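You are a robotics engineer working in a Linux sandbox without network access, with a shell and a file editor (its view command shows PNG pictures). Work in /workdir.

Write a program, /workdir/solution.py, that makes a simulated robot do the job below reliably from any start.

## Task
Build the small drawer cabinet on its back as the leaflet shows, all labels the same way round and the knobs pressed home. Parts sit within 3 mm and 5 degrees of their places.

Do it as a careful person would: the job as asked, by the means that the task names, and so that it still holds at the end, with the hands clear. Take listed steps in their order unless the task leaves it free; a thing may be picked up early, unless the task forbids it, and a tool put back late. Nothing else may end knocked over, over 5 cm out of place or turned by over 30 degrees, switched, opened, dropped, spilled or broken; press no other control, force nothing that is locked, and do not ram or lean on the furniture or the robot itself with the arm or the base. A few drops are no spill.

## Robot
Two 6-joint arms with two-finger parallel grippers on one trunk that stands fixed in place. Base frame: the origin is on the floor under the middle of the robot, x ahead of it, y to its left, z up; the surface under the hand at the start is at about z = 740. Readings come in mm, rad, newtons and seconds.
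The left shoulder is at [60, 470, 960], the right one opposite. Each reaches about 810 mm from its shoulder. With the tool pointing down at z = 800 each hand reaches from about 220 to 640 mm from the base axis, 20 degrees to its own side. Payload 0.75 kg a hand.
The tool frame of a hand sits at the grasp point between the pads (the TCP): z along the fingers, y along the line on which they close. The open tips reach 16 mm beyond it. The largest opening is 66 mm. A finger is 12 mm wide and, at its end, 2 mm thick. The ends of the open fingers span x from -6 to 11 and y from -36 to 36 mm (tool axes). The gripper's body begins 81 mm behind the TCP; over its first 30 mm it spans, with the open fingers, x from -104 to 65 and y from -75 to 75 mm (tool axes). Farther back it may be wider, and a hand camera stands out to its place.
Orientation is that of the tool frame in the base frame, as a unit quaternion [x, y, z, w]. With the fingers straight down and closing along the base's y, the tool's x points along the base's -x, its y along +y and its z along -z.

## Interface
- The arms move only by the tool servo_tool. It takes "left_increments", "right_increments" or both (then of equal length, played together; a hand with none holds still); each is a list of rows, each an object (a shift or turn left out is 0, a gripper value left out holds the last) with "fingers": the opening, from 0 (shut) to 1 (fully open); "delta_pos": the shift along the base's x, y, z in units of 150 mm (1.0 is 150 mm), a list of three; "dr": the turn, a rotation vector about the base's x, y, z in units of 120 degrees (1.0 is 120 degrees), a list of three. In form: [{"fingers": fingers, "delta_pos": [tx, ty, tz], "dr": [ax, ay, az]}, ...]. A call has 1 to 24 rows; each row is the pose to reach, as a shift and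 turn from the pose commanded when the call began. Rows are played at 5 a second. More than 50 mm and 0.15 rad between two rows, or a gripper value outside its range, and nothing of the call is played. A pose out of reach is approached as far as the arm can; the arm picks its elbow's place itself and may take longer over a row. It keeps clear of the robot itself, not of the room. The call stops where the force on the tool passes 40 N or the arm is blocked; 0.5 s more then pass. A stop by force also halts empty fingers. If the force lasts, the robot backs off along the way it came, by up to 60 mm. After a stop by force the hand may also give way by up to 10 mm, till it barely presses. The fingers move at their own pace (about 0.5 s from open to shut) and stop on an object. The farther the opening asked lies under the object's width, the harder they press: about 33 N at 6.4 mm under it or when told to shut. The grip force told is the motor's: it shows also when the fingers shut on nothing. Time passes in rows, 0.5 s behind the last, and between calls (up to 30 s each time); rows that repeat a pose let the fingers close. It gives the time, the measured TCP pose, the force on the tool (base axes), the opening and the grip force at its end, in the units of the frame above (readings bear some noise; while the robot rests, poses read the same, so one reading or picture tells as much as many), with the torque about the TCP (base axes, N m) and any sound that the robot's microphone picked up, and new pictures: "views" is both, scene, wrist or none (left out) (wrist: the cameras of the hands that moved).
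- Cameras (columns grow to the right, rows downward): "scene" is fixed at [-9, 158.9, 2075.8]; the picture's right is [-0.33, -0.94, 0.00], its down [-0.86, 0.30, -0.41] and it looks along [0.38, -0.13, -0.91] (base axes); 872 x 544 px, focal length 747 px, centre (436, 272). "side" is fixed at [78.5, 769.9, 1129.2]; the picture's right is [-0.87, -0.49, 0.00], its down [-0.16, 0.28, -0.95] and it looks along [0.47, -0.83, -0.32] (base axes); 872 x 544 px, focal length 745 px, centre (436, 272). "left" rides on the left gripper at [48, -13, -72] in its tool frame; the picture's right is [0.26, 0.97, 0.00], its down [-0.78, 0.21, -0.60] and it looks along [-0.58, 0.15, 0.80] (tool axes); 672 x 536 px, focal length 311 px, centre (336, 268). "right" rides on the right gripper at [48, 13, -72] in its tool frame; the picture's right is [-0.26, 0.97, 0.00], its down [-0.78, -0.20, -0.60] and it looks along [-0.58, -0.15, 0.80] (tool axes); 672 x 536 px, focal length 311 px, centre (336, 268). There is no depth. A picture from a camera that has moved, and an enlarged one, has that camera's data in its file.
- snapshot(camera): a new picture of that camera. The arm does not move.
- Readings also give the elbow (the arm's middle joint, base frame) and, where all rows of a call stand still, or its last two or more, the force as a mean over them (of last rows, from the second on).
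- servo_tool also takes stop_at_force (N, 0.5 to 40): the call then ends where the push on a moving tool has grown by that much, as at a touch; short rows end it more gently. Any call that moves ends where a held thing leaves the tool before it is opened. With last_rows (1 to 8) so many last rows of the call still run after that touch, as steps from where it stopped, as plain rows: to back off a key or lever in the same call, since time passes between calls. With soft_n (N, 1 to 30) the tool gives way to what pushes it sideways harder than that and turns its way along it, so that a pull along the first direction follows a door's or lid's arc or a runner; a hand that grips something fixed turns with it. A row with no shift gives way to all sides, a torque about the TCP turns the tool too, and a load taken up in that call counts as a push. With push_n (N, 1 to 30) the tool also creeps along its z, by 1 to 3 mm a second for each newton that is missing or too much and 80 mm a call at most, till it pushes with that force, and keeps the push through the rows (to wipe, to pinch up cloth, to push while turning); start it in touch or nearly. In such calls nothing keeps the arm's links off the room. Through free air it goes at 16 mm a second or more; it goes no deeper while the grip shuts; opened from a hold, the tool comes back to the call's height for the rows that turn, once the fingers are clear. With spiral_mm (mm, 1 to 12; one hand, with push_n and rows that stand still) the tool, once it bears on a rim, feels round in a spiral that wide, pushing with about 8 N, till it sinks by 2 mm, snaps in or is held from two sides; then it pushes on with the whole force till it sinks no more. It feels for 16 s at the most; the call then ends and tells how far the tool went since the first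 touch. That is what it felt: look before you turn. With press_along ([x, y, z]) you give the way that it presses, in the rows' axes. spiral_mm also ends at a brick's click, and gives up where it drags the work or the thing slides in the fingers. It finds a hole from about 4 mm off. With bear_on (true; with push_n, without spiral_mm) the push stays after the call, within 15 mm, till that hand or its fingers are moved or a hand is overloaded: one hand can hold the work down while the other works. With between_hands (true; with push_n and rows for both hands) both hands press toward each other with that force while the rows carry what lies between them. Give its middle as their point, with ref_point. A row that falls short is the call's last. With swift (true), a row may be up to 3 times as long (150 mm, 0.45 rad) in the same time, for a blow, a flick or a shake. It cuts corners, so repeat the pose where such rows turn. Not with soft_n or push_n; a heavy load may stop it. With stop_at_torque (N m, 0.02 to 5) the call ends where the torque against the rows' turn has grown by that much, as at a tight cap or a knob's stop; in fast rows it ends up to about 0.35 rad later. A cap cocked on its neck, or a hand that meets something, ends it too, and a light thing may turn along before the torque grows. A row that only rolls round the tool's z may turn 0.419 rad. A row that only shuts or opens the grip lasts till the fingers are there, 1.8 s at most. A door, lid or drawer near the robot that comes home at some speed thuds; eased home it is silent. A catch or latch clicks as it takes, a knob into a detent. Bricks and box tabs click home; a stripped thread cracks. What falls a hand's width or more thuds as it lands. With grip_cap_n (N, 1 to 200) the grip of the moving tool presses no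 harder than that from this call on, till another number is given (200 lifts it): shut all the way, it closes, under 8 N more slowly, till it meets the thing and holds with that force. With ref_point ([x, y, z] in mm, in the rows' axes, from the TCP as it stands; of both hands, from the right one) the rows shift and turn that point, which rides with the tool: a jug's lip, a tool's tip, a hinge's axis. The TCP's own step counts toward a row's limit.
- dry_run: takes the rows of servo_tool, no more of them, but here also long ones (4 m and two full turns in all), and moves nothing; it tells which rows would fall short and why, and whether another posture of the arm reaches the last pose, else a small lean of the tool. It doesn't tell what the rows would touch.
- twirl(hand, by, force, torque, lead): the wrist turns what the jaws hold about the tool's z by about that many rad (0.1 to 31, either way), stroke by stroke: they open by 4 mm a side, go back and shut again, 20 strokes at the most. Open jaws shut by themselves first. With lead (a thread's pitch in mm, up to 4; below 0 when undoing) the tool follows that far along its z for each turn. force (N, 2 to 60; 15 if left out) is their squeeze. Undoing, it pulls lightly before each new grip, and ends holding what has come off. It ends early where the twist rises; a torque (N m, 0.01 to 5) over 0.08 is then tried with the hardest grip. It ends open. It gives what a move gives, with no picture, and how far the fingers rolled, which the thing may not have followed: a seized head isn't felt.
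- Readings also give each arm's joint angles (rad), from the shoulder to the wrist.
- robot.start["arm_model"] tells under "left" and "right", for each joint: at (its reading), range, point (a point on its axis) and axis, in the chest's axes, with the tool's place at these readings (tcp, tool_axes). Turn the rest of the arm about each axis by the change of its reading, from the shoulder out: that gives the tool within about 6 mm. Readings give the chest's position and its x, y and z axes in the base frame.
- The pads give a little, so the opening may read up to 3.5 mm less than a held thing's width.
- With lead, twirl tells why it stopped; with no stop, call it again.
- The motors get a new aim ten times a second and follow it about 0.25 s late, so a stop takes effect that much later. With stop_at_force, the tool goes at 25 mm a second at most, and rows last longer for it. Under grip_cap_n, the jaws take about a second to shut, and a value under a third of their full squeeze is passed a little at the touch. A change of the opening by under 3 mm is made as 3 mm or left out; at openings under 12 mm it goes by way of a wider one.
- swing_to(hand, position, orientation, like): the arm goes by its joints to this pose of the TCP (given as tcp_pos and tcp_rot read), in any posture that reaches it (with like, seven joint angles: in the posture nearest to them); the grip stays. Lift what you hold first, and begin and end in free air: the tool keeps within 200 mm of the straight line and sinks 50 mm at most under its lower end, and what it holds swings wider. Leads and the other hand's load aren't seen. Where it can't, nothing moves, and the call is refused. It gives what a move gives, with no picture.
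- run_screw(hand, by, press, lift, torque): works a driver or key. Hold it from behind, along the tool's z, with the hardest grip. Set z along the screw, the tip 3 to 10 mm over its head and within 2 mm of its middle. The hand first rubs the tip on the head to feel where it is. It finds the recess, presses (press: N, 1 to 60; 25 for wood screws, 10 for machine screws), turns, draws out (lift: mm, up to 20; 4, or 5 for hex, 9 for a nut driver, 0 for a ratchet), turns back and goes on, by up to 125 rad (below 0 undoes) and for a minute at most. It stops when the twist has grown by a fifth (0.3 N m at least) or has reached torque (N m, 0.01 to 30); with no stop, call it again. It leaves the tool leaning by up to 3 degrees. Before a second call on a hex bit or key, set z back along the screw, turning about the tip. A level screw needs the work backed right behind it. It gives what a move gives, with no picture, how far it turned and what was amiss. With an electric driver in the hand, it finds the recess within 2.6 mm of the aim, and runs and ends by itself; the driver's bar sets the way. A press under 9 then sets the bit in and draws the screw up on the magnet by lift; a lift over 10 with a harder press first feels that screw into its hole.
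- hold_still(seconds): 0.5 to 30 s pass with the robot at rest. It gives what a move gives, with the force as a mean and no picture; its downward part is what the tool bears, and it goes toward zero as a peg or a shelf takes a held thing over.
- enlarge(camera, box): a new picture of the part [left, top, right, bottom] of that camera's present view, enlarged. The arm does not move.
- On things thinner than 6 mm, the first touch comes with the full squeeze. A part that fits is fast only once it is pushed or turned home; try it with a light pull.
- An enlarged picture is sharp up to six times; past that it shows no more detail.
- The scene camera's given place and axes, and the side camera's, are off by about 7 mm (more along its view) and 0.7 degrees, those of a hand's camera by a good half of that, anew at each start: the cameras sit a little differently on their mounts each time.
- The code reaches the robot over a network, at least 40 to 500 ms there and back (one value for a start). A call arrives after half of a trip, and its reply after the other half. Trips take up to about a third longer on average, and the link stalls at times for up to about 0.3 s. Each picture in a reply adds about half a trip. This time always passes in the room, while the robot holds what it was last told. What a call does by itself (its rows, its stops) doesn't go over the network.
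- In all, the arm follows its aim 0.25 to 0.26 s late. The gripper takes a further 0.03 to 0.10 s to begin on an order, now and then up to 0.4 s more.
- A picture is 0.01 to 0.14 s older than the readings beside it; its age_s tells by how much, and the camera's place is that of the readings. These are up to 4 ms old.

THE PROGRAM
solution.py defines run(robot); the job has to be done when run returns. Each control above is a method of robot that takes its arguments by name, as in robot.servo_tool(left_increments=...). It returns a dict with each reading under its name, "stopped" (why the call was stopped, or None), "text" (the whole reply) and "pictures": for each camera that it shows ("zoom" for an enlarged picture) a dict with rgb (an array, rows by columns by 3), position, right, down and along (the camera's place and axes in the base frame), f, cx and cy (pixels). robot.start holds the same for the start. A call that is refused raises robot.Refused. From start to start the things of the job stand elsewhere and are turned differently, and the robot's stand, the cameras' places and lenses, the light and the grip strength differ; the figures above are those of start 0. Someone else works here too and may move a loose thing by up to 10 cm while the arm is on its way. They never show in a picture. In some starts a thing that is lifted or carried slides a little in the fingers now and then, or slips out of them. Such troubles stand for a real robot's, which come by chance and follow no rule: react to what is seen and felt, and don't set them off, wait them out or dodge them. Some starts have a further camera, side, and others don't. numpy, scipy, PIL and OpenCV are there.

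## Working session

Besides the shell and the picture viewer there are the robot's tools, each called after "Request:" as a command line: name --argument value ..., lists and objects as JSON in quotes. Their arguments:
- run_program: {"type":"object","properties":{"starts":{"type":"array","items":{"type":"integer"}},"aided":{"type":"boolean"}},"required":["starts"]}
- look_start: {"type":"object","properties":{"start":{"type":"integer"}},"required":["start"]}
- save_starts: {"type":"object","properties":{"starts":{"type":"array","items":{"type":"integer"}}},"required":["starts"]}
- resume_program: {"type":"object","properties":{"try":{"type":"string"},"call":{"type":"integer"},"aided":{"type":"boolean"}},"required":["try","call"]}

Start 0 reads:
clock: 0.0
left_tcp_pos: [346.2, 63.9, 1030.1]
left_tcp_rot: [0.003, 1.0, 0.007, -0.005]
left_contact_force: [0.4, 0.4, -0.1]
left_torque: [0.01, 0.0, 0.02]
left_opening: 66.0
left_finger_force: 0.1
left_joint angles: [0.956, 0.531, 0.0, 0.902, 0.002, 1.726, 0.951]
left_elbow: [176.8, 304.0, 1188.8]
right_tcp_pos: [346.3, -233.3, 1004.4]
right_tcp_rot: [-0.002, 1.0, -0.003, -0.004]
right_contact_force: [0.0, 0.9, -0.7]
right_torque: [-0.02, -0.02, -0.01]
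right_opening: 66.0
right_finger_force: 0.0
right_joint angles: [0.691, 0.063, 0.0, 1.681, 0.0, 1.41, 0.686]
right_elbow: [119.8, -419.9, 1255.9]
chest position: [0.2, 0.1, 960.1]
chest axes: [[1.0, 0.0004, 0.0], [-0.0004, 1.0, 0.0], [0.0, 0.0, 1.0]]
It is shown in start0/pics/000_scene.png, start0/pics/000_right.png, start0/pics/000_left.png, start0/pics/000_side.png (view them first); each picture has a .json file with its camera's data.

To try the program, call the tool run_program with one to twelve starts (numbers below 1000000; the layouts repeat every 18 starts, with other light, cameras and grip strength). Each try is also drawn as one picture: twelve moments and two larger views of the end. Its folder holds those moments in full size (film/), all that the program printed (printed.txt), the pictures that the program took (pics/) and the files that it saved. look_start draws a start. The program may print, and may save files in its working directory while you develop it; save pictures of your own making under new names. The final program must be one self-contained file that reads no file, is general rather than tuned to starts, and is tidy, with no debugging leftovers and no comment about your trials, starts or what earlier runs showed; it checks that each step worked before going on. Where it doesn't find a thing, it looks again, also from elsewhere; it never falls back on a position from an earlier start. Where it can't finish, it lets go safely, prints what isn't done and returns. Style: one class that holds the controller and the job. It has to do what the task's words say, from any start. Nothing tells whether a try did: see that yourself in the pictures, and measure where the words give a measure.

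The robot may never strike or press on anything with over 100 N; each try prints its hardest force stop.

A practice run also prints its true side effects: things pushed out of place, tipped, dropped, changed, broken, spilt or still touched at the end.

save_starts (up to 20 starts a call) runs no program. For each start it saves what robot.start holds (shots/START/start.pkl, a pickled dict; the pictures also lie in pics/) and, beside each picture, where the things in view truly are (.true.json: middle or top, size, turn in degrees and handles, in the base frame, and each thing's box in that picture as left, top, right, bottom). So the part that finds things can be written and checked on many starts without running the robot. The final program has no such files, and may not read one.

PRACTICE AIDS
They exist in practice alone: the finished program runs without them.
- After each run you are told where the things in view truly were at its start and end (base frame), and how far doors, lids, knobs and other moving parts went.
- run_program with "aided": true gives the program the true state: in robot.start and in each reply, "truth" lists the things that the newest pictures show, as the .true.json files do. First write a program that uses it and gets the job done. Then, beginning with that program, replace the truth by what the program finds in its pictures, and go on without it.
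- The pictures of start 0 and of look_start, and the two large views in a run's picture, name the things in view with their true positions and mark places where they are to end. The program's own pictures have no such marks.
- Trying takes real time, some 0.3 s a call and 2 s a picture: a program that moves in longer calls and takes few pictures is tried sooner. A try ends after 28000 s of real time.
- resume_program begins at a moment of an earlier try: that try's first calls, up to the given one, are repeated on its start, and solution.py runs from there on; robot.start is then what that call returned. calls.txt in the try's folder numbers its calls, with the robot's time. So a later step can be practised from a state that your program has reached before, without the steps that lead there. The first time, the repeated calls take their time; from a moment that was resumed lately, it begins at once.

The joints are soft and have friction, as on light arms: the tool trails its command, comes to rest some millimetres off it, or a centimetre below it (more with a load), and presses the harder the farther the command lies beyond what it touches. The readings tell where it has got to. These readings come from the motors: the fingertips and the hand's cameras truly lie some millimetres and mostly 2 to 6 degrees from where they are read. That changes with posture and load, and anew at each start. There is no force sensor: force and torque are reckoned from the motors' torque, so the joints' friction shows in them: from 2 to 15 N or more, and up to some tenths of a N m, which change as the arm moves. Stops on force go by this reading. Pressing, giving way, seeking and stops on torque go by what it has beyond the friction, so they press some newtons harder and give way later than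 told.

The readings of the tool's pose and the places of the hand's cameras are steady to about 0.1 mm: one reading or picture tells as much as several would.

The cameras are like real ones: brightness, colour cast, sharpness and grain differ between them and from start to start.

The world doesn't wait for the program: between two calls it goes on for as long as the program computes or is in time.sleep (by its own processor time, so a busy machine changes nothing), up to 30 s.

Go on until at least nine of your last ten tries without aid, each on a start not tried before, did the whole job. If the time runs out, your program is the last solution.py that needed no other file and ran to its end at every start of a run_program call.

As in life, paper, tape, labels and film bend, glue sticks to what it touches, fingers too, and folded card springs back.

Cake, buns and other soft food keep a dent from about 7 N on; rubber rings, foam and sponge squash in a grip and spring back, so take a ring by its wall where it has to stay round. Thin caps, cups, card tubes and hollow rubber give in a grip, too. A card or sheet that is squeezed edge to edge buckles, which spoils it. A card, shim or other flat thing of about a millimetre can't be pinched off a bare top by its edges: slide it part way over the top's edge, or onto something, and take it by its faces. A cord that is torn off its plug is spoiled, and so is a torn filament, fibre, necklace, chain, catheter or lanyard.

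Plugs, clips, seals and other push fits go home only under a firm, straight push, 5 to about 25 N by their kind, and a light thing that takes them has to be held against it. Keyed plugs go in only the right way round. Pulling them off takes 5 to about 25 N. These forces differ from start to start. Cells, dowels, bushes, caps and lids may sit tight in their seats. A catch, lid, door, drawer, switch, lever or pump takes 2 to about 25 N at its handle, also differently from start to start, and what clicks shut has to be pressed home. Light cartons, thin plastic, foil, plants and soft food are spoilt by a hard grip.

```bash
cd /workdir; ls -laR . | head -50; cat start0/pics/*.json | head -200; nproc; free -g; python3 --version
```

```text
.:
total 16
drwxr-xr-x  4 agent agent 4096 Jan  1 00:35 .
drwxr-xr-x 22 root  root  4096 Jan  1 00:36 ..
drwxr-xr-x  2 agent agent 4096 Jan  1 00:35 pics
drwxr-xr-x  3 agent agent 4096 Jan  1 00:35 start0

./pics:
total 8
drwxr-xr-x 2 agent agent 4096 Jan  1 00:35 .
drwxr-xr-x 4 agent agent 4096 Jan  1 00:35 ..

./start0:
total 12
drwxr-xr-x 3 agent agent 4096 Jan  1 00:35 .
drwxr-xr-x 4 agent agent 4096 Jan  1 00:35 ..
drwxr-xr-x 2 agent agent 4096 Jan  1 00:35 pics

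./start0/pics:
total 2208
drwxr-xr-x 2 agent agent   4096 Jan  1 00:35 .
drwxr-xr-x 3 agent agent   4096 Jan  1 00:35 ..
-rw-r--r-- 1 agent agent    193 Jan  1  1970 000_left.json
-rw-r--r-- 1 agent agent 456234 Jan  1  1970 000_left.png
-rw-r--r-- 1 agent agent    197 Jan  1  1970 000_right.json
-rw-r--r-- 1 agent agent 517979 Jan  1  1970 000_right.png
-rw-r--r-- 1 agent agent    196 Jan  1  1970 000_scene.json
-rw-r--r-- 1 agent agent 640946 Jan  1  1970 000_scene.png
-rw-r--r-- 1 agent agent    194 Jan  1  1970 000_side.json
-rw-r--r-- 1 agent agent 611511 Jan  1  1970 000_side.png
{"position": [298.2, 50.1, 1102.7], "right": [-0.25, 0.9681, 0.0144], "down": [0.7838, 0.1936, 0.5901], "along": [0.5685, 0.1589, -0.8073], "f": 310.6, "cx": 336.0, "cy": 268.0, "age_s": 0.024}{"position": [298.7, -220.1, 1076.3], "right": [0.2531, 0.9674, -0.0109], "down": [0.7821, -0.198, 0.5909], "along": [0.5695, -0.158, -0.8066], "f": 310.6, "cx": 336.0, "cy": 268.0, "age_s": 0.046}{"position": [-9.0, 158.9, 2075.8], "right": [-0.3311, -0.9436, 0.0], "down": [-0.8626, 0.3026, -0.4054], "along": [0.3825, -0.1342, -0.9141], "f": 747.3, "cx": 436.0, "cy": 272.0, "age_s": 0.064}{"position": [78.5, 769.9, 1129.2], "right": [-0.8705, -0.4922, 0.0], "down": [-0.156, 0.2759, -0.9484], "along": [0.4668, -0.8256, -0.317], "f": 744.7, "cx": 436.0, "cy": 272.0, "age_s": 0.069}2
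               total        used        free      shared  buff/cache   available
Mem:               3           0           3           0           0           3
Swap:              0           0           0
Python 3.13.15
```

View /workdir/start0/pics/000_scene.png

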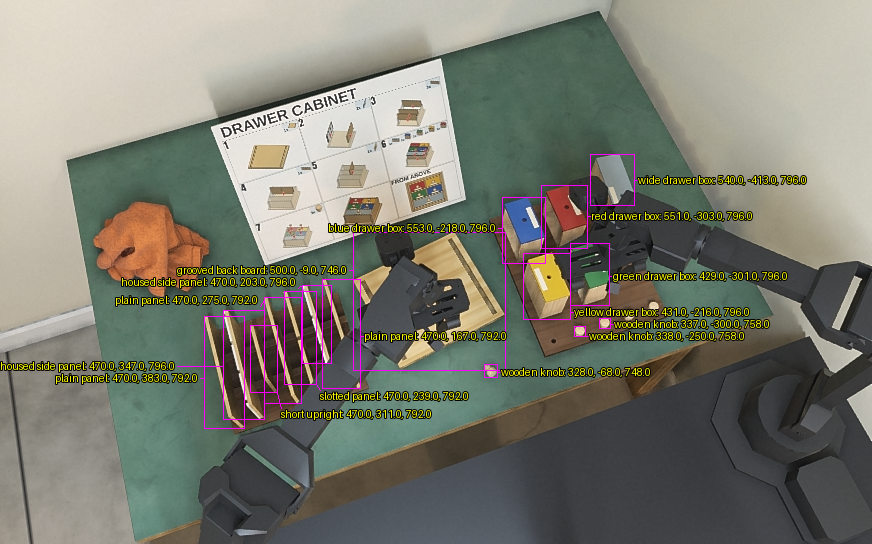

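View /workdir/start0/pics/000_right.png

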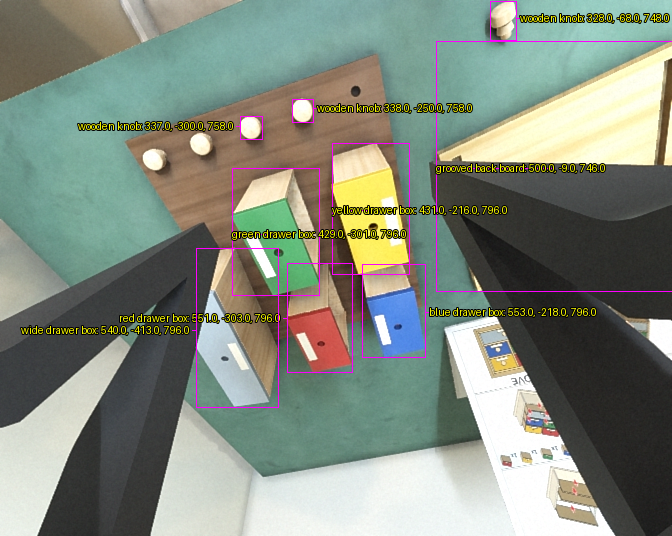

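View /workdir/start0/pics/000_left.png

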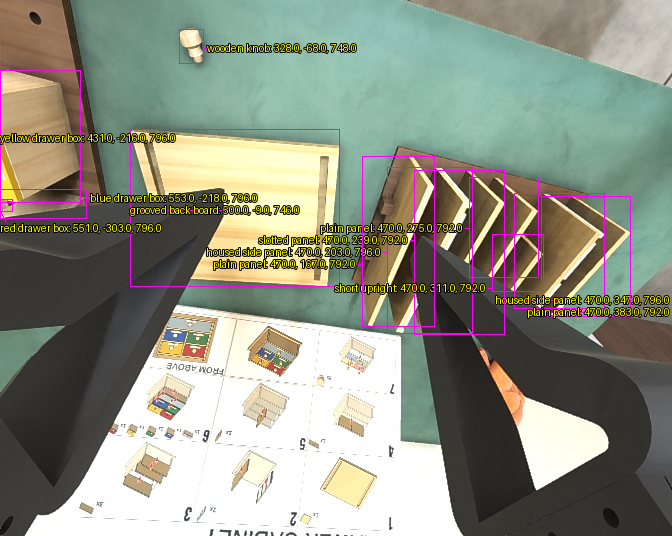

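View /workdir/start0/pics/000_side.png

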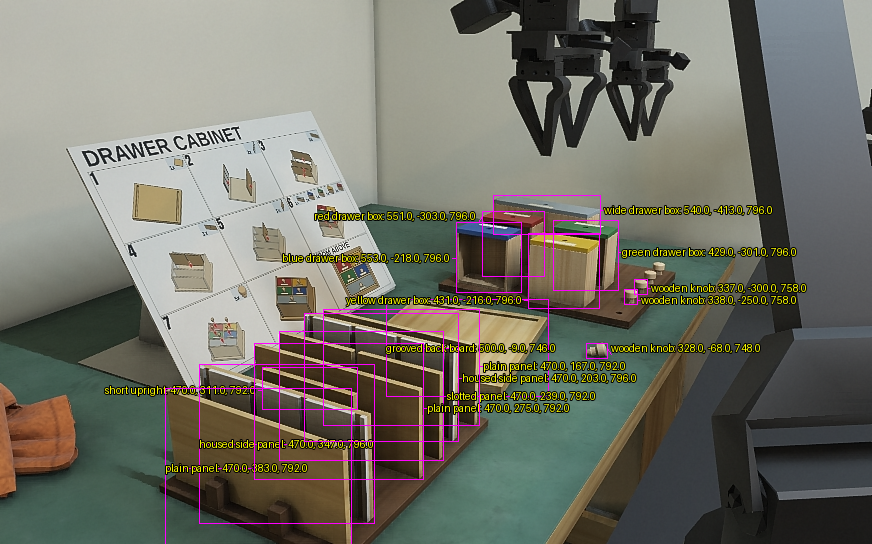

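Request:
save_starts --starts '[0,1,2,3,4,5,6,7,8,9,10,11,12,13,14,15,16,17]'

```text
shots/0: start.pkl, pics/000_scene.true.json, pics/000_right.true.json, pics/000_left.true.json, pics/000_side.true.json
shots/1: start.pkl, pics/000_scene.true.json, pics/000_right.true.json, pics/000_left.true.json, pics/000_side.true.json
shots/2: start.pkl, pics/000_scene.true.json, pics/000_right.true.json, pics/000_left.true.json, pics/000_side.true.json
shots/3: start.pkl, pics/000_scene.true.json, pics/000_right.true.json, pics/000_left.true.json, pics/000_side.true.json
shots/4: start.pkl, pics/000_scene.true.json, pics/000_right.true.json, pics/000_left.true.json, pics/000_side.true.json
shots/5: start.pkl, pics/000_scene.true.json, pics/000_right.true.json, pics/000_left.true.json, pics/000_side.true.json
shots/6: start.pkl, pics/000_scene.true.json, pics/000_right.true.json, pics/000_left.true.json, pics/000_side.true.json
shots/7: start.pkl, pics/000_scene.true.json, pics/000_right.true.json, pics/000_left.true.json, pics/000_side.true.json
shots/8: start.pkl, pics/000_scene.true.json, pics/000_right.true.json, pics/000_left.true.json, pics/000_side.true.json
shots/9: start.pkl, pics/000_scene.true.json, pics/000_right.true.json, pics/000_left.true.json, pics/000_side.true.json
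shots/10: start.pkl, pics/000_scene.true.json, pics/000_right.true.json, pics/000_left.true.json, pics/000_side.true.json
shots/11: start.pkl, pics/000_scene.true.json, pics/000_right.true.json, pics/000_left.true.json, pics/000_side.true.json
shots/12: start.pkl, pics/000_scene.true.json, pics/000_right.true.json, pics/000_left.true.json, pics/000_side.true.json
shots/13: start.pkl, pics/000_scene.true.json, pics/000_right.true.json, pics/000_left.true.json, pics/000_side.true.json
shots/14: start.pkl, pics/000_scene.true.json, pics/000_right.true.json, pics/000_left.true.json, pics/000_side.true.json
shots/15: start.pkl, pics/000_scene.true.json, pics/000_right.true.json, pics/000_left.true.json, pics/000_side.true.json
shots/16: start.pkl, pics/000_scene.true.json, pics/000_right.true.json, pics/000_left.true.json, pics/000_side.true.json
shots/17: start.pkl, pics/000_scene.true.json, pics/000_right.true.json, pics/000_left.true.json, pics/000_side.true.json
```

```bash
cd /workdir; ls -R shots/0; cat shots/0/pics/000_scene.true.json; echo; python3 -c "
import pickle,numpy as np
s=pickle.load(open('shots/0/start.pkl','rb'))
for k,v in s.items():
    if k=='pictures':
        for c,p in v.items(): print(c,{a:(b if a!='rgb' else b.shape) for a,b in p.items()})
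    else: print(k,':',v)
"; pip list 2>/dev/null
```

```text
shots/0:
pics
start.pkl

shots/0/pics:
000_left.json
000_left.png
000_left.true.json
000_right.json
000_right.png
000_right.true.json
000_scene.json
000_scene.png
000_scene.true.json
000_side.json
000_side.png
000_side.true.json
{"time_s": 0.0, "things": [{"name": "grooved back board", "centre": [500.0, -9.0, 746.0], "size": [222.0, 198.0, 12.0], "yaw": -81.0, "tilt": 0, "foot_top_z": [740.0, 752.0], "box": [353, 232, 505, 370]}, {"name": "housed side panel", "centre": [470.0, 347.0, 796.0], "size": [178.0, 9.0, 96.0], "yaw": 0.0, "tilt": 0, "foot_top_z": [748.0, 844.0], "box": [223, 310, 264, 419]}, {"name": "housed side panel", "centre": [470.0, 203.0, 796.0], "size": [178.0, 9.0, 96.0], "yaw": 0.0, "tilt": 0, "foot_top_z": [748.0, 844.0], "box": [302, 285, 331, 363]}, {"name": "slotted panel", "centre": [470.0, 239.0, 792.0], "size": [187.0, 6.0, 88.0], "yaw": 0.0, "tilt": 0, "foot_top_z": [748.0, 836.0], "box": [284, 291, 316, 384]}, {"name": "short upright", "centre": [470.0, 311.0, 792.0], "size": [101.0, 6.0, 88.0], "yaw": 0.0, "tilt": 0, "foot_top_z": [748.0, 836.0], "box": [250, 325, 277, 392]}, {"name": "plain panel", "centre": [470.0, 383.0, 792.0], "size": [187.0, 6.0, 88.0], "yaw": 0.0, "tilt": 0, "foot_top_z": [748.0, 836.0], "box": [204, 316, 244, 428]}, {"name": "plain panel", "centre": [470.0, 275.0, 792.0], "size": [187.0, 6.0, 88.0], "yaw": 0.0, "tilt": 0, "foot_top_z": [748.0, 836.0], "box": [264, 297, 301, 403]}, {"name": "plain panel", "centre": [470.0, 167.0, 792.0], "size": [187.0, 6.0, 88.0], "yaw": 0.0, "tilt": 0, "foot_top_z": [748.0, 836.0], "box": [322, 279, 360, 388]}, {"name": "red drawer box", "centre": [551.0, -303.0, 796.0], "size": [87.0, 47.0, 88.0], "yaw": -1.0, "tilt": 0,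 "foot_top_z": [752.0, 840.0], "box": [541, 185, 587, 248]}, {"name": "yellow drawer box", "centre": [431.0, -216.0, 796.0], "size": [87.0, 47.0, 88.0], "yaw": 179.0, "tilt": 0, "foot_top_z": [752.0, 840.0], "box": [523, 253, 570, 319]}, {"name": "green drawer box", "centre": [429.0, -301.0, 796.0], "size": [87.0, 47.0, 88.0], "yaw": -1.0, "tilt": 0, "foot_top_z": [752.0, 840.0], "box": [570, 243, 609, 305]}, {"name": "blue drawer box", "centre": [553.0, -218.0, 796.0], "size": [87.0, 47.0, 88.0], "yaw": -1.0, "tilt": 0, "foot_top_z": [752.0, 840.0], "box": [502, 197, 545, 263]}, {"name": "wide drawer box", "centre": [540.0, -413.0, 796.0], "size": [181.0, 47.0, 88.0], "yaw": 173.0, "tilt": 0, "foot_top_z": [752.0, 840.0], "box": [590, 154, 634, 205]}, {"name": "wooden knob", "centre": [328.0, -68.0, 748.0], "size": [18.0, 18.0, 24.0], "yaw": 19.0, "tilt": 73, "foot_top_z": [736.0, 760.0], "box": [484, 364, 497, 377]}, {"name": "wooden knob", "centre": [338.0, -250.0, 758.0], "size": [18.0, 18.0, 24.0], "yaw": 89.0, "tilt": 0, "foot_top_z": [746.0, 770.0], "box": [574, 326, 585, 336]}, {"name": "wooden knob", "centre": [337.0, -300.0, 758.0], "size": [18.0, 18.0, 24.0], "yaw": 89.0, "tilt": 0, "foot_top_z": [746.0, 770.0], "box": [599, 318, 610, 328]}]}
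stopped : None
text : clock: 0.0
left_tcp_pos: [346.2, 63.9, 1030.1]
left_tcp_rot: [0.003, 1.0, 0.007, -0.005]
left_contact_force: [0.4, 0.4, -0.1]
left_torque: [0.01, 0.0, 0.02]
left_opening: 66.0
left_finger_force: 0.1
left_joint angles: [0.956, 0.531, 0.0, 0.902, 0.002, 1.726, 0.951]
left_elbow: [176.8, 304.0, 1188.8]
right_tcp_pos: [346.3, -233.3, 1004.4]
right_tcp_rot: [-0.002, 1.0, -0.003, -0.004]
right_contact_force: [0.0, 0.9, -0.7]
right_torque: [-0.02, -0.02, -0.01]
right_opening: 66.0
right_finger_force: 0.0
right_joint angles: [0.691, 0.063, 0.0, 1.681, 0.0, 1.41, 0.686]
right_elbow: [119.8, -419.9, 1255.9]
chest position: [0.2, 0.1, 960.1]
chest axes: [[1.0, 0.0004, 0.0], [-0.0004, 1.0, 0.0], [0.0, 0.0, 1.0]]
clock : 0.0
left_tcp_pos : [346.2, 63.9, 1030.1]
left_tcp_rot : [0.003, 1.0, 0.007, -0.005]
left_contact_force : [0.4, 0.4, -0.1]
left_torque : [0.01, 0.0, 0.02]
left_opening : 66.0
left_finger_force : 0.1
left_joint angles : [0.956, 0.531, 0.0, 0.902, 0.002, 1.726, 0.951]
left_elbow : [176.8, 304.0, 1188.8]
right_tcp_pos : [346.3, -233.3, 1004.4]
right_tcp_rot : [-0.002, 1.0, -0.003, -0.004]
right_contact_force : [0.0, 0.9, -0.7]
right_torque : [-0.02, -0.02, -0.01]
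right_opening : 66.0
right_finger_force : 0.0
right_joint angles : [0.691, 0.063, 0.0, 1.681, 0.0, 1.41, 0.686]
right_elbow : [119.8, -419.9, 1255.9]
chest position : [0.2, 0.1, 960.1]
chest axes : [[1.0, 0.0004, 0.0], [-0.0004, 1.0, 0.0], [0.0, 0.0, 1.0]]
scene {'position': array([  -9. ,  158.9, 2075.8]), 'right': array([-0.3311, -0.9436,  0.    ]), 'down': array([-0.8626,  0.3026, -0.4054]), 'along': array([ 0.3825, -0.1342, -0.9141]), 'f': 747.3, 'cx': 436.0, 'cy': 272.0, 'age_s': 0.064, 'rgb': (544, 872, 3)}
right {'position': array([ 298.7, -220.1, 1076.3]), 'right': array([ 0.2531,  0.9674, -0.0109]), 'down': array([ 0.7821, -0.198 ,  0.5909]), 'along': array([ 0.5695, -0.158 , -0.8066]), 'f': 310.6, 'cx': 336.0, 'cy': 268.0, 'age_s': 0.046, 'rgb': (536, 672, 3)}
left {'position': array([ 298.2,   50.1, 1102.7]), 'right': array([-0.25  ,  0.9681,  0.0144]), 'down': array([0.7838, 0.1936, 0.5901]), 'along': array([ 0.5685,  0.1589, -0.8073]), 'f': 310.6, 'cx': 336.0, 'cy': 268.0, 'age_s': 0.024, 'rgb': (536, 672, 3)}
side {'position': array([  78.5,  769.9, 1129.2]), 'right': array([-0.8705, -0.4922,  0.    ]), 'down': array([-0.156 ,  0.2759, -0.9484]), 'along': array([ 0.4668, -0.8256, -0.317 ]), 'f': 744.7, 'cx': 436.0, 'cy': 272.0, 'age_s': 0.069, 'rgb': (544, 872, 3)}
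arm_model : {'left': {'at': [0.95627, 0.53093, 0.00017, 0.90234, 0.00175, 1.72561, 0.95033], 'range': [[-3.05433, 3.05433], [-1.81514, 1.22173], [0.0, 0.0], [0.03491, 3.10669], [-3.05433, 3.05433], [-1.8326, 2.19911], [-3.05433, 3.05433]], 'point': [[60.0, 470.0, -48.1], [60.0, 470.0, 0.0], [60.0, 470.0, 0.0], [177.2, 303.9, 228.6], [291.4, 142.1, 256.0], [348.5, 61.1, 269.7], [347.3, 62.5, 165.0]], 'axis': [[0.0, 0.0, -1.0], [0.8171, 0.5766, 0.0], [0.0, 0.0, 0.0], [0.8171, 0.5766, 0.0], [-0.5711, 0.8093, -0.1371], [0.8172, 0.5764, -0.0017], [0.0114, -0.0132, 0.9998]], 'slides': [False, False, False, False, False, False, False], 'tcp': [346.3, 63.8, 70.0], 'tool_axes': [[-0.9999, 0.0053, 0.0106], [0.0054, 0.9999, 0.0131], [-0.0106, 0.0132, -0.9999]]}, 'right': {'at': [0.69115, 0.06283, 0.0, 1.6804, 0.00017, 1.41092, 0.68661], 'range': [[-3.05433, 3.05433], [-1.81514, 1.22173], [0.0, 0.0], [0.03491, 3.10669], [-3.05433, 3.05433], [-1.8326, 2.19911], [-3.05433, 3.05433]], 'point': [[60.0, -470.0, -48.0], [60.0, -470.0, 0.0], [60.0, -470.0, 0.0], [120.3, -420.1, 295.7], [272.1, -294.5, 261.4], [348.0, -231.7, 244.2], [347.0, -232.6, 139.5]], 'axis': [[0.0, 0.0, 1.0], [-0.6374, 0.7706, 0.0], [0.0, 0.0, 0.0], [-0.6374, 0.7706, 0.0], [0.7591, 0.6279, -0.1715], [-0.6374, 0.7706, 0.0001], [-0.0096, -0.0078, -0.9999]], 'slides': [False, False, False, False, False, False, False], 'tcp': [346.2, -233.3, 44.5], 'tool_axes': [[-1.0, -0.0036, 0.0089], [-0.0036, 1.0, -0.0078], [-0.0088, -0.0078, -0.9999]]}}
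```

```bash
cd /workdir; python3 -c "
import json,glob,pickle
for s in range(18):
    seen={}
    for f in sorted(glob.glob(f'shots/{s}/pics/*.true.json')):
        for t in json.load(open(f))['things']:
            seen[(t['name'],tuple(t['centre']))]=t
    st=pickle.load(open(f'shots/{s}/start.pkl','rb'))
    print('== start',s,[k for k in st if isinstance(st[k],dict) and 'rgb' in st[k]], 'L',st['left_tcp_pos'],'R',st['right_tcp_pos'],'chest',st['chest position'], 'scene',st['scene']['position'],st['scene']['f'], st['left']['f'])
    for k in sorted(seen):
        t=seen[k]; print('   ',t['name'],t['centre'],t['size'],t['yaw'],t['tilt'], {a:b for a,b in t.items() if a not in ('name','centre','size','yaw','tilt','box','foot_top_z')} or '')
" | head -130; python3 -m pip list 2>/dev/null; python3 -c "import cv2,scipy,numpy;print(cv2.__version__,scipy.__version__,numpy.__version__)"
```

```text
4.12.0 1.16.1 2.3.5Traceback (most recent call last):
  File "<string>", line 9, in <module>
    print('== start',s,[k for k in st if isinstance(st[k],dict) and 'rgb' in st[k]], 'L',st['left_tcp_pos'],'R',st['right_tcp_pos'],'chest',st['chest position'], 'scene',st['scene']['position'],st['scene']['f'], st['left']['f'])
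                                                                                                                                                                          ~~^^^^^^^^^
KeyError: 'scene'
```

```bash
cd /workdir; mkdir -p v; python3 -c "
from PIL import Image
for k in range(3):
    W=Image.new('RGB',(872*2,544*3))
    for i in range(6):
        im=Image.open(f'shots/{k*6+i}/pics/000_scene.png'); W.paste(im,((i%2)*872,(i//2)*544))
    W.save(f'v/scenes{k}.png')
"
```

```text
(no output)
```

```bash
cd /workdir; python3 -c "
import json,glob,pickle
for s in range(18):
    seen={}
    for f in sorted(glob.glob(f'shots/{s}/pics/*.true.json')):
        for t in json.load(open(f))['things']:
            seen[(t['name'],tuple(t['centre']))]=t
    st=pickle.load(open(f'shots/{s}/start.pkl','rb'))
    P=st['pictures']
    print('== start',s,list(P), 'L',st['left_tcp_pos'],'R',st['right_tcp_pos'],'chest',st['chest position'], 'scene',P['scene']['position'],P['scene']['f'], P['left']['f'])
    if s<7:
      for k in sorted(seen):
        t=seen[k]; print('   ',t['name'],t['centre'],t['size'],t['yaw'],t['tilt'], {a:b for a,b in t.items() if a not in ('name','centre','size','yaw','tilt','box','foot_top_z')} or '')
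" 
```

```text
== start 0 ['scene', 'right', 'left', 'side'] L [346.2, 63.9, 1030.1] R [346.3, -233.3, 1004.4] chest [0.2, 0.1, 960.1] scene [  -9.   158.9 2075.8] 747.3 310.6
    blue drawer box [553.0, -218.0, 796.0] [87.0, 47.0, 88.0] -1.0 0 
    green drawer box [429.0, -301.0, 796.0] [87.0, 47.0, 88.0] -1.0 0 
    grooved back board [500.0, -9.0, 746.0] [222.0, 198.0, 12.0] -81.0 0 
    housed side panel [470.0, 203.0, 796.0] [178.0, 9.0, 96.0] 0.0 0 
    housed side panel [470.0, 347.0, 796.0] [178.0, 9.0, 96.0] 0.0 0 
    plain panel [470.0, 167.0, 792.0] [187.0, 6.0, 88.0] 0.0 0 
    plain panel [470.0, 275.0, 792.0] [187.0, 6.0, 88.0] 0.0 0 
    plain panel [470.0, 383.0, 792.0] [187.0, 6.0, 88.0] 0.0 0 
    red drawer box [551.0, -303.0, 796.0] [87.0, 47.0, 88.0] -1.0 0 
    short upright [470.0, 311.0, 792.0] [101.0, 6.0, 88.0] 0.0 0 
    slotted panel [470.0, 239.0, 792.0] [187.0, 6.0, 88.0] 0.0 0 
    wide drawer box [540.0, -413.0, 796.0] [181.0, 47.0, 88.0] 173.0 0 
    wooden knob [328.0, -68.0, 748.0] [18.0, 18.0, 24.0] 19.0 73 
    wooden knob [337.0, -300.0, 758.0] [18.0, 18.0, 24.0] 89.0 0 
    wooden knob [338.0, -250.0, 758.0] [18.0, 18.0, 24.0] 89.0 0 
    yellow drawer box [431.0, -216.0, 796.0] [87.0, 47.0, 88.0] 179.0 0 
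== start 1 ['scene', 'right', 'left', 'side'] L [287.3, -15.0, 974.2] R [288.1, -435.6, 991.8] chest [0.1, -0.1, 960.0] scene [ 693.2  612.  1361.3] 600.7 310.6
    blue drawer box [509.0, -315.0, 796.0] [87.0, 47.0, 88.0] 80.0 0 
    green drawer box [372.0, -396.0, 796.0] [87.0, 47.0, 88.0] -4.0 0 
    grooved back board [434.0, -117.0, 746.0] [222.0, 198.0, 12.0] -1.0 0 
    housed side panel [426.0, 104.0, 796.0] [178.0, 9.0, 96.0] -6.0 0 
    housed side panel [441.0, 247.0, 796.0] [178.0, 9.0, 96.0] -6.0 0 
    plain panel [423.0, 68.0, 792.0] [187.0, 6.0, 88.0] -6.0 0 
    plain panel [433.0, 175.0, 792.0] [187.0, 6.0, 88.0] -6.0 0 
    plain panel [444.0, 283.0, 792.0] [187.0, 6.0, 88.0] -6.0 0 
    red drawer box [493.0, -405.0, 796.0] [87.0, 47.0, 88.0] -4.0 0 
    short upright [437.0, 211.0, 792.0] [101.0, 6.0, 88.0] -6.0 0 
    slotted panel [430.0, 140.0, 792.0] [187.0, 6.0, 88.0] -6.0 0 
    wide drawer box [426.0, -485.0, 796.0] [181.0, 47.0, 88.0] -4.0 0 
    wooden knob [280.0, -389.0, 758.0] [18.0, 18.0, 24.0] 86.0 0 
    wooden knob [284.0, -339.0, 758.0] [18.0, 18.0, 24.0] 86.0 0 
    wooden knob [287.0, -289.0, 758.0] [18.0, 18.0, 24.0] 86.0 0 
    yellow drawer box [378.0, -311.0, 796.0] [87.0, 47.0, 88.0] 176.0 0 
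== start 2 ['scene', 'right', 'left', 'side'] L [287.7, -11.9, 1041.0] R [324.6, -263.4, 1062.3] chest [-0.0, 0.1, 959.9] scene [-239.6  893.6 2088.4] 747.3 310.6
    blue drawer box [546.0, -260.0, 796.0] [87.0, 47.0, 88.0] 0.0 0 
    green drawer box [424.0, -345.0, 796.0] [87.0, 47.0, 88.0] 0.0 0 
    grooved back board [475.0, -61.0, 746.0] [222.0, 198.0, 12.0] -93.0 0 
    housed side panel [463.0, 154.0, 796.0] [178.0, 9.0, 96.0] -5.0 0 
    housed side panel [476.0, 298.0, 796.0] [178.0, 9.0, 96.0] -5.0 0 
    plain panel [460.0, 118.0, 792.0] [187.0, 6.0, 88.0] -5.0 0 
    plain panel [470.0, 226.0, 792.0] [187.0, 6.0, 88.0] -5.0 0 
    plain panel [480.0, 334.0, 792.0] [187.0, 6.0, 88.0] -5.0 0 
    red drawer box [635.0, -341.0, 792.0] [87.0, 47.0, 88.0] -159.0 11 
    short upright [473.0, 262.0, 792.0] [101.0, 6.0, 88.0] -5.0 0 
    slotted panel [467.0, 190.0, 792.0] [187.0, 6.0, 88.0] -5.0 0 
    wide drawer box [485.0, -430.0, 796.0] [181.0, 47.0, 88.0] 0.0 0 
    wooden knob [302.0, -236.0, 752.0] [18.0, 18.0, 24.0] 161.0 114 
    wooden knob [332.0, -345.0, 758.0] [18.0, 18.0, 24.0] 90.0 0 
    wooden knob [332.0, -295.0, 758.0] [18.0, 18.0, 24.0] 90.0 0 
    yellow drawer box [424.0, -260.0, 796.0] [87.0, 47.0, 88.0] -180.0 0 
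== start 3 ['scene', 'right', 'left', 'side'] L [286.0, 38.7, 1044.7] R [424.6, -406.2, 984.8] chest [0.0, -0.1, 960.1] scene [  86.6   70.1 1771.6] 747.3 310.6
    blue drawer box [513.0, -227.0, 796.0] [87.0, 47.0, 88.0] 179.0 0 
    green drawer box [374.0, -295.0, 796.0] [87.0, 47.0, 88.0] 0.0 0 
    grooved back board [396.0, 12.0, 746.0] [222.0, 198.0, 12.0] -86.0 0 
    housed side panel [429.0, 348.0, 796.0] [178.0, 9.0, 96.0] 3.0 0 
    housed side panel [437.0, 205.0, 796.0] [178.0, 9.0, 96.0] 3.0 0 
    plain panel [427.0, 384.0, 792.0] [187.0, 6.0, 88.0] 3.0 0 
    plain panel [433.0, 276.0, 792.0] [187.0, 6.0, 88.0] 3.0 0 
    plain panel [439.0, 169.0, 792.0] [187.0, 6.0, 88.0] 3.0 0 
    red drawer box [496.0, -295.0, 796.0] [87.0, 47.0, 88.0] 0.0 0 
    short upright [431.0, 312.0, 792.0] [101.0, 6.0, 88.0] 3.0 0 
    slotted panel [435.0, 241.0, 792.0] [187.0, 6.0, 88.0] 3.0 0 
    wide drawer box [439.0, -411.0, 796.0] [181.0, 47.0, 88.0] 137.0 0 
    wooden knob [282.0, -295.0, 758.0] [18.0, 18.0, 24.0] 90.0 0 
    wooden knob [282.0, -245.0, 758.0] [18.0, 18.0, 24.0] 90.0 0 
    wooden knob [282.0, -195.0, 758.0] [18.0, 18.0, 24.0] 90.0 0 
    yellow drawer box [356.0, -193.0, 796.0] [87.0, 47.0, 88.0] -100.0 0 
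== start 4 ['scene', 'right', 'left', 'side'] L [287.1, 23.1, 1040.2] R [375.0, -301.9, 1043.7] chest [0.0, 0.2, 960.0] scene [-115.   489.5 1897. ] 747.3 310.6
    blue drawer box [550.0, -213.0, 796.0] [87.0, 47.0, 88.0] -2.0 0 
    green drawer box [409.0, -270.0, 796.0] [87.0, 47.0, 88.0] -103.0 0 
    grooved back board [458.0, -2.0, 746.0] [222.0, 198.0, 12.0] -80.0 0 
    housed side panel [470.0, 203.0, 796.0] [178.0, 9.0, 96.0] 0.0 0 
    housed side panel [470.0, 347.0, 796.0] [178.0, 9.0, 96.0] 0.0 0 
    plain panel [470.0, 167.0, 792.0] [187.0, 6.0, 88.0] 0.0 0 
    plain panel [470.0, 275.0, 792.0] [187.0, 6.0, 88.0] 0.0 0 
    plain panel [470.0, 383.0, 792.0] [187.0, 6.0, 88.0] 0.0 0 
    red drawer box [649.0, -315.0, 791.0] [87.0, 47.0, 88.0] 23.0 9 
    short upright [470.0, 311.0, 792.0] [101.0, 6.0, 88.0] 0.0 0 
    slotted panel [470.0, 239.0, 792.0] [187.0, 6.0, 88.0] 0.0 0 
    wide drawer box [528.0, -402.0, 796.0] [181.0, 47.0, 88.0] -103.0 0 
    wooden knob [301.0, -187.0, 748.0] [18.0, 18.0, 24.0] -171.0 74 
    wooden knob [333.0, -290.0, 758.0] [18.0, 18.0, 24.0] 88.0 0 
    wooden knob [335.0, -240.0, 758.0] [18.0, 18.0, 24.0] 88.0 0 
    yellow drawer box [377.0, -175.0, 796.0] [87.0, 47.0, 88.0] -5.0 0 
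== start 5 ['scene', 'right', 'left', 'side'] L [351.2, 3.0, 979.6] R [417.5, -377.1, 1044.0] chest [0.1, -0.1, 960.1] scene [-334.7  597.7 1740.5] 747.3 310.6
    blue drawer box [496.0, -210.0, 796.0] [87.0, 47.0, 88.0] 0.0 0 
    green drawer box [340.0, -293.0, 796.0] [87.0, 47.0, 88.0] -82.0 0 
    grooved back board [421.0, -13.0, 746.0] [222.0, 198.0, 12.0] -90.0 0 
    housed side panel [431.0, 199.0, 796.0] [178.0, 9.0, 96.0] -5.0 0 
    housed side panel [443.0, 342.0, 796.0] [178.0, 9.0, 96.0] -5.0 0 
    plain panel [428.0, 163.0, 792.0] [187.0, 6.0, 88.0] -5.0 0 
    plain panel [437.0, 271.0, 792.0] [187.0, 6.0, 88.0] -5.0 0 
    plain panel [446.0, 378.0, 792.0] [187.0, 6.0, 88.0] -5.0 0 
    red drawer box [496.0, -295.0, 796.0] [87.0, 47.0, 88.0] 0.0 0 
    short upright [440.0, 306.0, 792.0] [101.0, 6.0, 88.0] -5.0 0 
    slotted panel [434.0, 235.0, 792.0] [187.0, 6.0, 88.0] -5.0 0 
    wide drawer box [435.0, -380.0, 796.0] [181.0, 47.0, 88.0] 0.0 0 
    wooden knob [282.0, -295.0, 758.0] [18.0, 18.0, 24.0] 90.0 0 
    wooden knob [291.0, -123.0, 748.0] [18.0, 18.0, 24.0] 65.0 73 
    wooden knob [370.0, -161.0, 753.0] [18.0, 18.0, 24.0] 76.0 115 
    yellow drawer box [374.0, -210.0, 796.0] [87.0, 47.0, 88.0] 180.0 0 
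== start 6 ['scene', 'right', 'left', 'side'] L [280.0, 70.3, 1060.9] R [450.2, -310.9, 1000.3] chest [0.1, 0.1, 960.0] scene [  86.1  695.7 1352.7] 630.2 310.6
    blue drawer box [546.0, -210.0, 796.0] [87.0, 47.0, 88.0] 0.0 0 
    green drawer box [443.0, -310.0, 796.0] [87.0, 47.0, 88.0] -166.0 0 
    grooved back board [456.0, 1.0, 746.0] [222.0, 198.0, 12.0] -3.0 0 
    housed side panel [488.0, 346.0, 796.0] [178.0, 9.0, 96.0] 2.0 0 
    housed side panel [494.0, 202.0, 796.0] [178.0, 9.0, 96.0] 2.0 0 
    plain panel [487.0, 382.0, 792.0] [187.0, 6.0, 88.0] 2.0 0 
    plain panel [491.0, 274.0, 792.0] [187.0, 6.0, 88.0] 2.0 0 
    plain panel [495.0, 166.0, 792.0] [187.0, 6.0, 88.0] 2.0 0 
    red drawer box [636.0, -191.0, 784.0] [87.0, 47.0, 88.0] -91.0 0 
    short upright [489.0, 310.0, 792.0] [101.0, 6.0, 88.0] 2.0 0 
    slotted panel [492.0, 238.0, 792.0] [187.0, 6.0, 88.0] 2.0 0 
    wide drawer box [579.0, -396.0, 796.0] [181.0, 47.0, 88.0] -176.0 0 
    wooden knob [332.0, -295.0, 758.0] [18.0, 18.0, 24.0] 90.0 0 
    wooden knob [332.0, -245.0, 758.0] [18.0, 18.0, 24.0] 90.0 0 
    wooden knob [332.0, -195.0, 758.0] [18.0, 18.0, 24.0] 90.0 0 
    yellow drawer box [426.0, -181.0, 796.0] [87.0, 47.0, 88.0] 34.0 0 
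== start 7 ['scene', 'right', 'left', 'side'] L [347.2, 56.8, 971.7] R [420.1, -299.8, 1034.5] chest [0.1, 0.0, 960.0] scene [ -67.3 -360.3 1553.1] 621.3 310.6
== start 8 ['scene', 'right', 'left', 'side'] L [349.6, 43.4, 1003.1] R [438.8, -393.0, 1019.6] chest [-0.1, 0.1, 959.9] scene [ 615.4  637.  1497.8] 511.5 310.6
== start 9 ['scene', 'right', 'left', 'side'] L [286.7, 23.0, 1041.2] R [357.1, -216.1, 1045.9] chest [0.1, -0.0, 960.0] scene [  30.6 -100.9 2086.8] 747.3 310.6
== start 10 ['scene', 'right', 'left', 'side'] L [351.9, 21.0, 1013.2] R [337.4, -246.4, 1077.0] chest [-0.1, 0.2, 960.2] scene [ 140.2 -153.7 2111.4] 747.3 310.6
== start 11 ['scene', 'right', 'left', 'side'] L [350.9, 24.3, 986.5] R [376.0, -309.9, 1007.5] chest [-0.0, 0.0, 960.1] scene [ 237.5  -66.7 1785.3] 731.5 310.6
== start 12 ['scene', 'right', 'left', 'side'] L [285.8, 37.5, 1037.9] R [379.6, -290.0, 1023.6] chest [0.1, -0.0, 959.9] scene [ 101.1 -543.8 1541.1] 539.1 310.6
== start 13 ['scene', 'right', 'left', 'side'] L [347.7, 50.3, 970.6] R [387.9, -274.9, 1023.2] chest [0.0, 0.1, 960.1] scene [ 223.5   23.1 1797.4] 720.5 310.6
== start 14 ['scene', 'right', 'left', 'side'] L [352.0, 4.2, 996.4] R [408.0, -362.0, 1028.3] chest [0.2, -0.2, 959.9] scene [  60.2  571.2 1455.2] 603.3 310.6
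== start 15 ['scene', 'right', 'left', 'side'] L [344.8, 69.6, 1025.1] R [345.2, -234.3, 1014.8] chest [0.2, 0.1, 960.0] scene [  20.7   57.5 2113.7] 747.3 310.6
== start 16 ['scene', 'right', 'left', 'side'] L [287.5, 23.0, 1071.3] R [431.3, -370.0, 1065.3] chest [-0.1, -0.2, 960.0] scene [ -64.9  -17.5 2093.3] 747.3 310.6
== start 17 ['scene', 'right', 'left', 'side'] L [280.8, 66.5, 1079.2] R [349.5, -229.5, 1078.2] chest [0.1, -0.1, 959.9] scene [ 910.  -344.2 1643.8] 556.8 310.6
```

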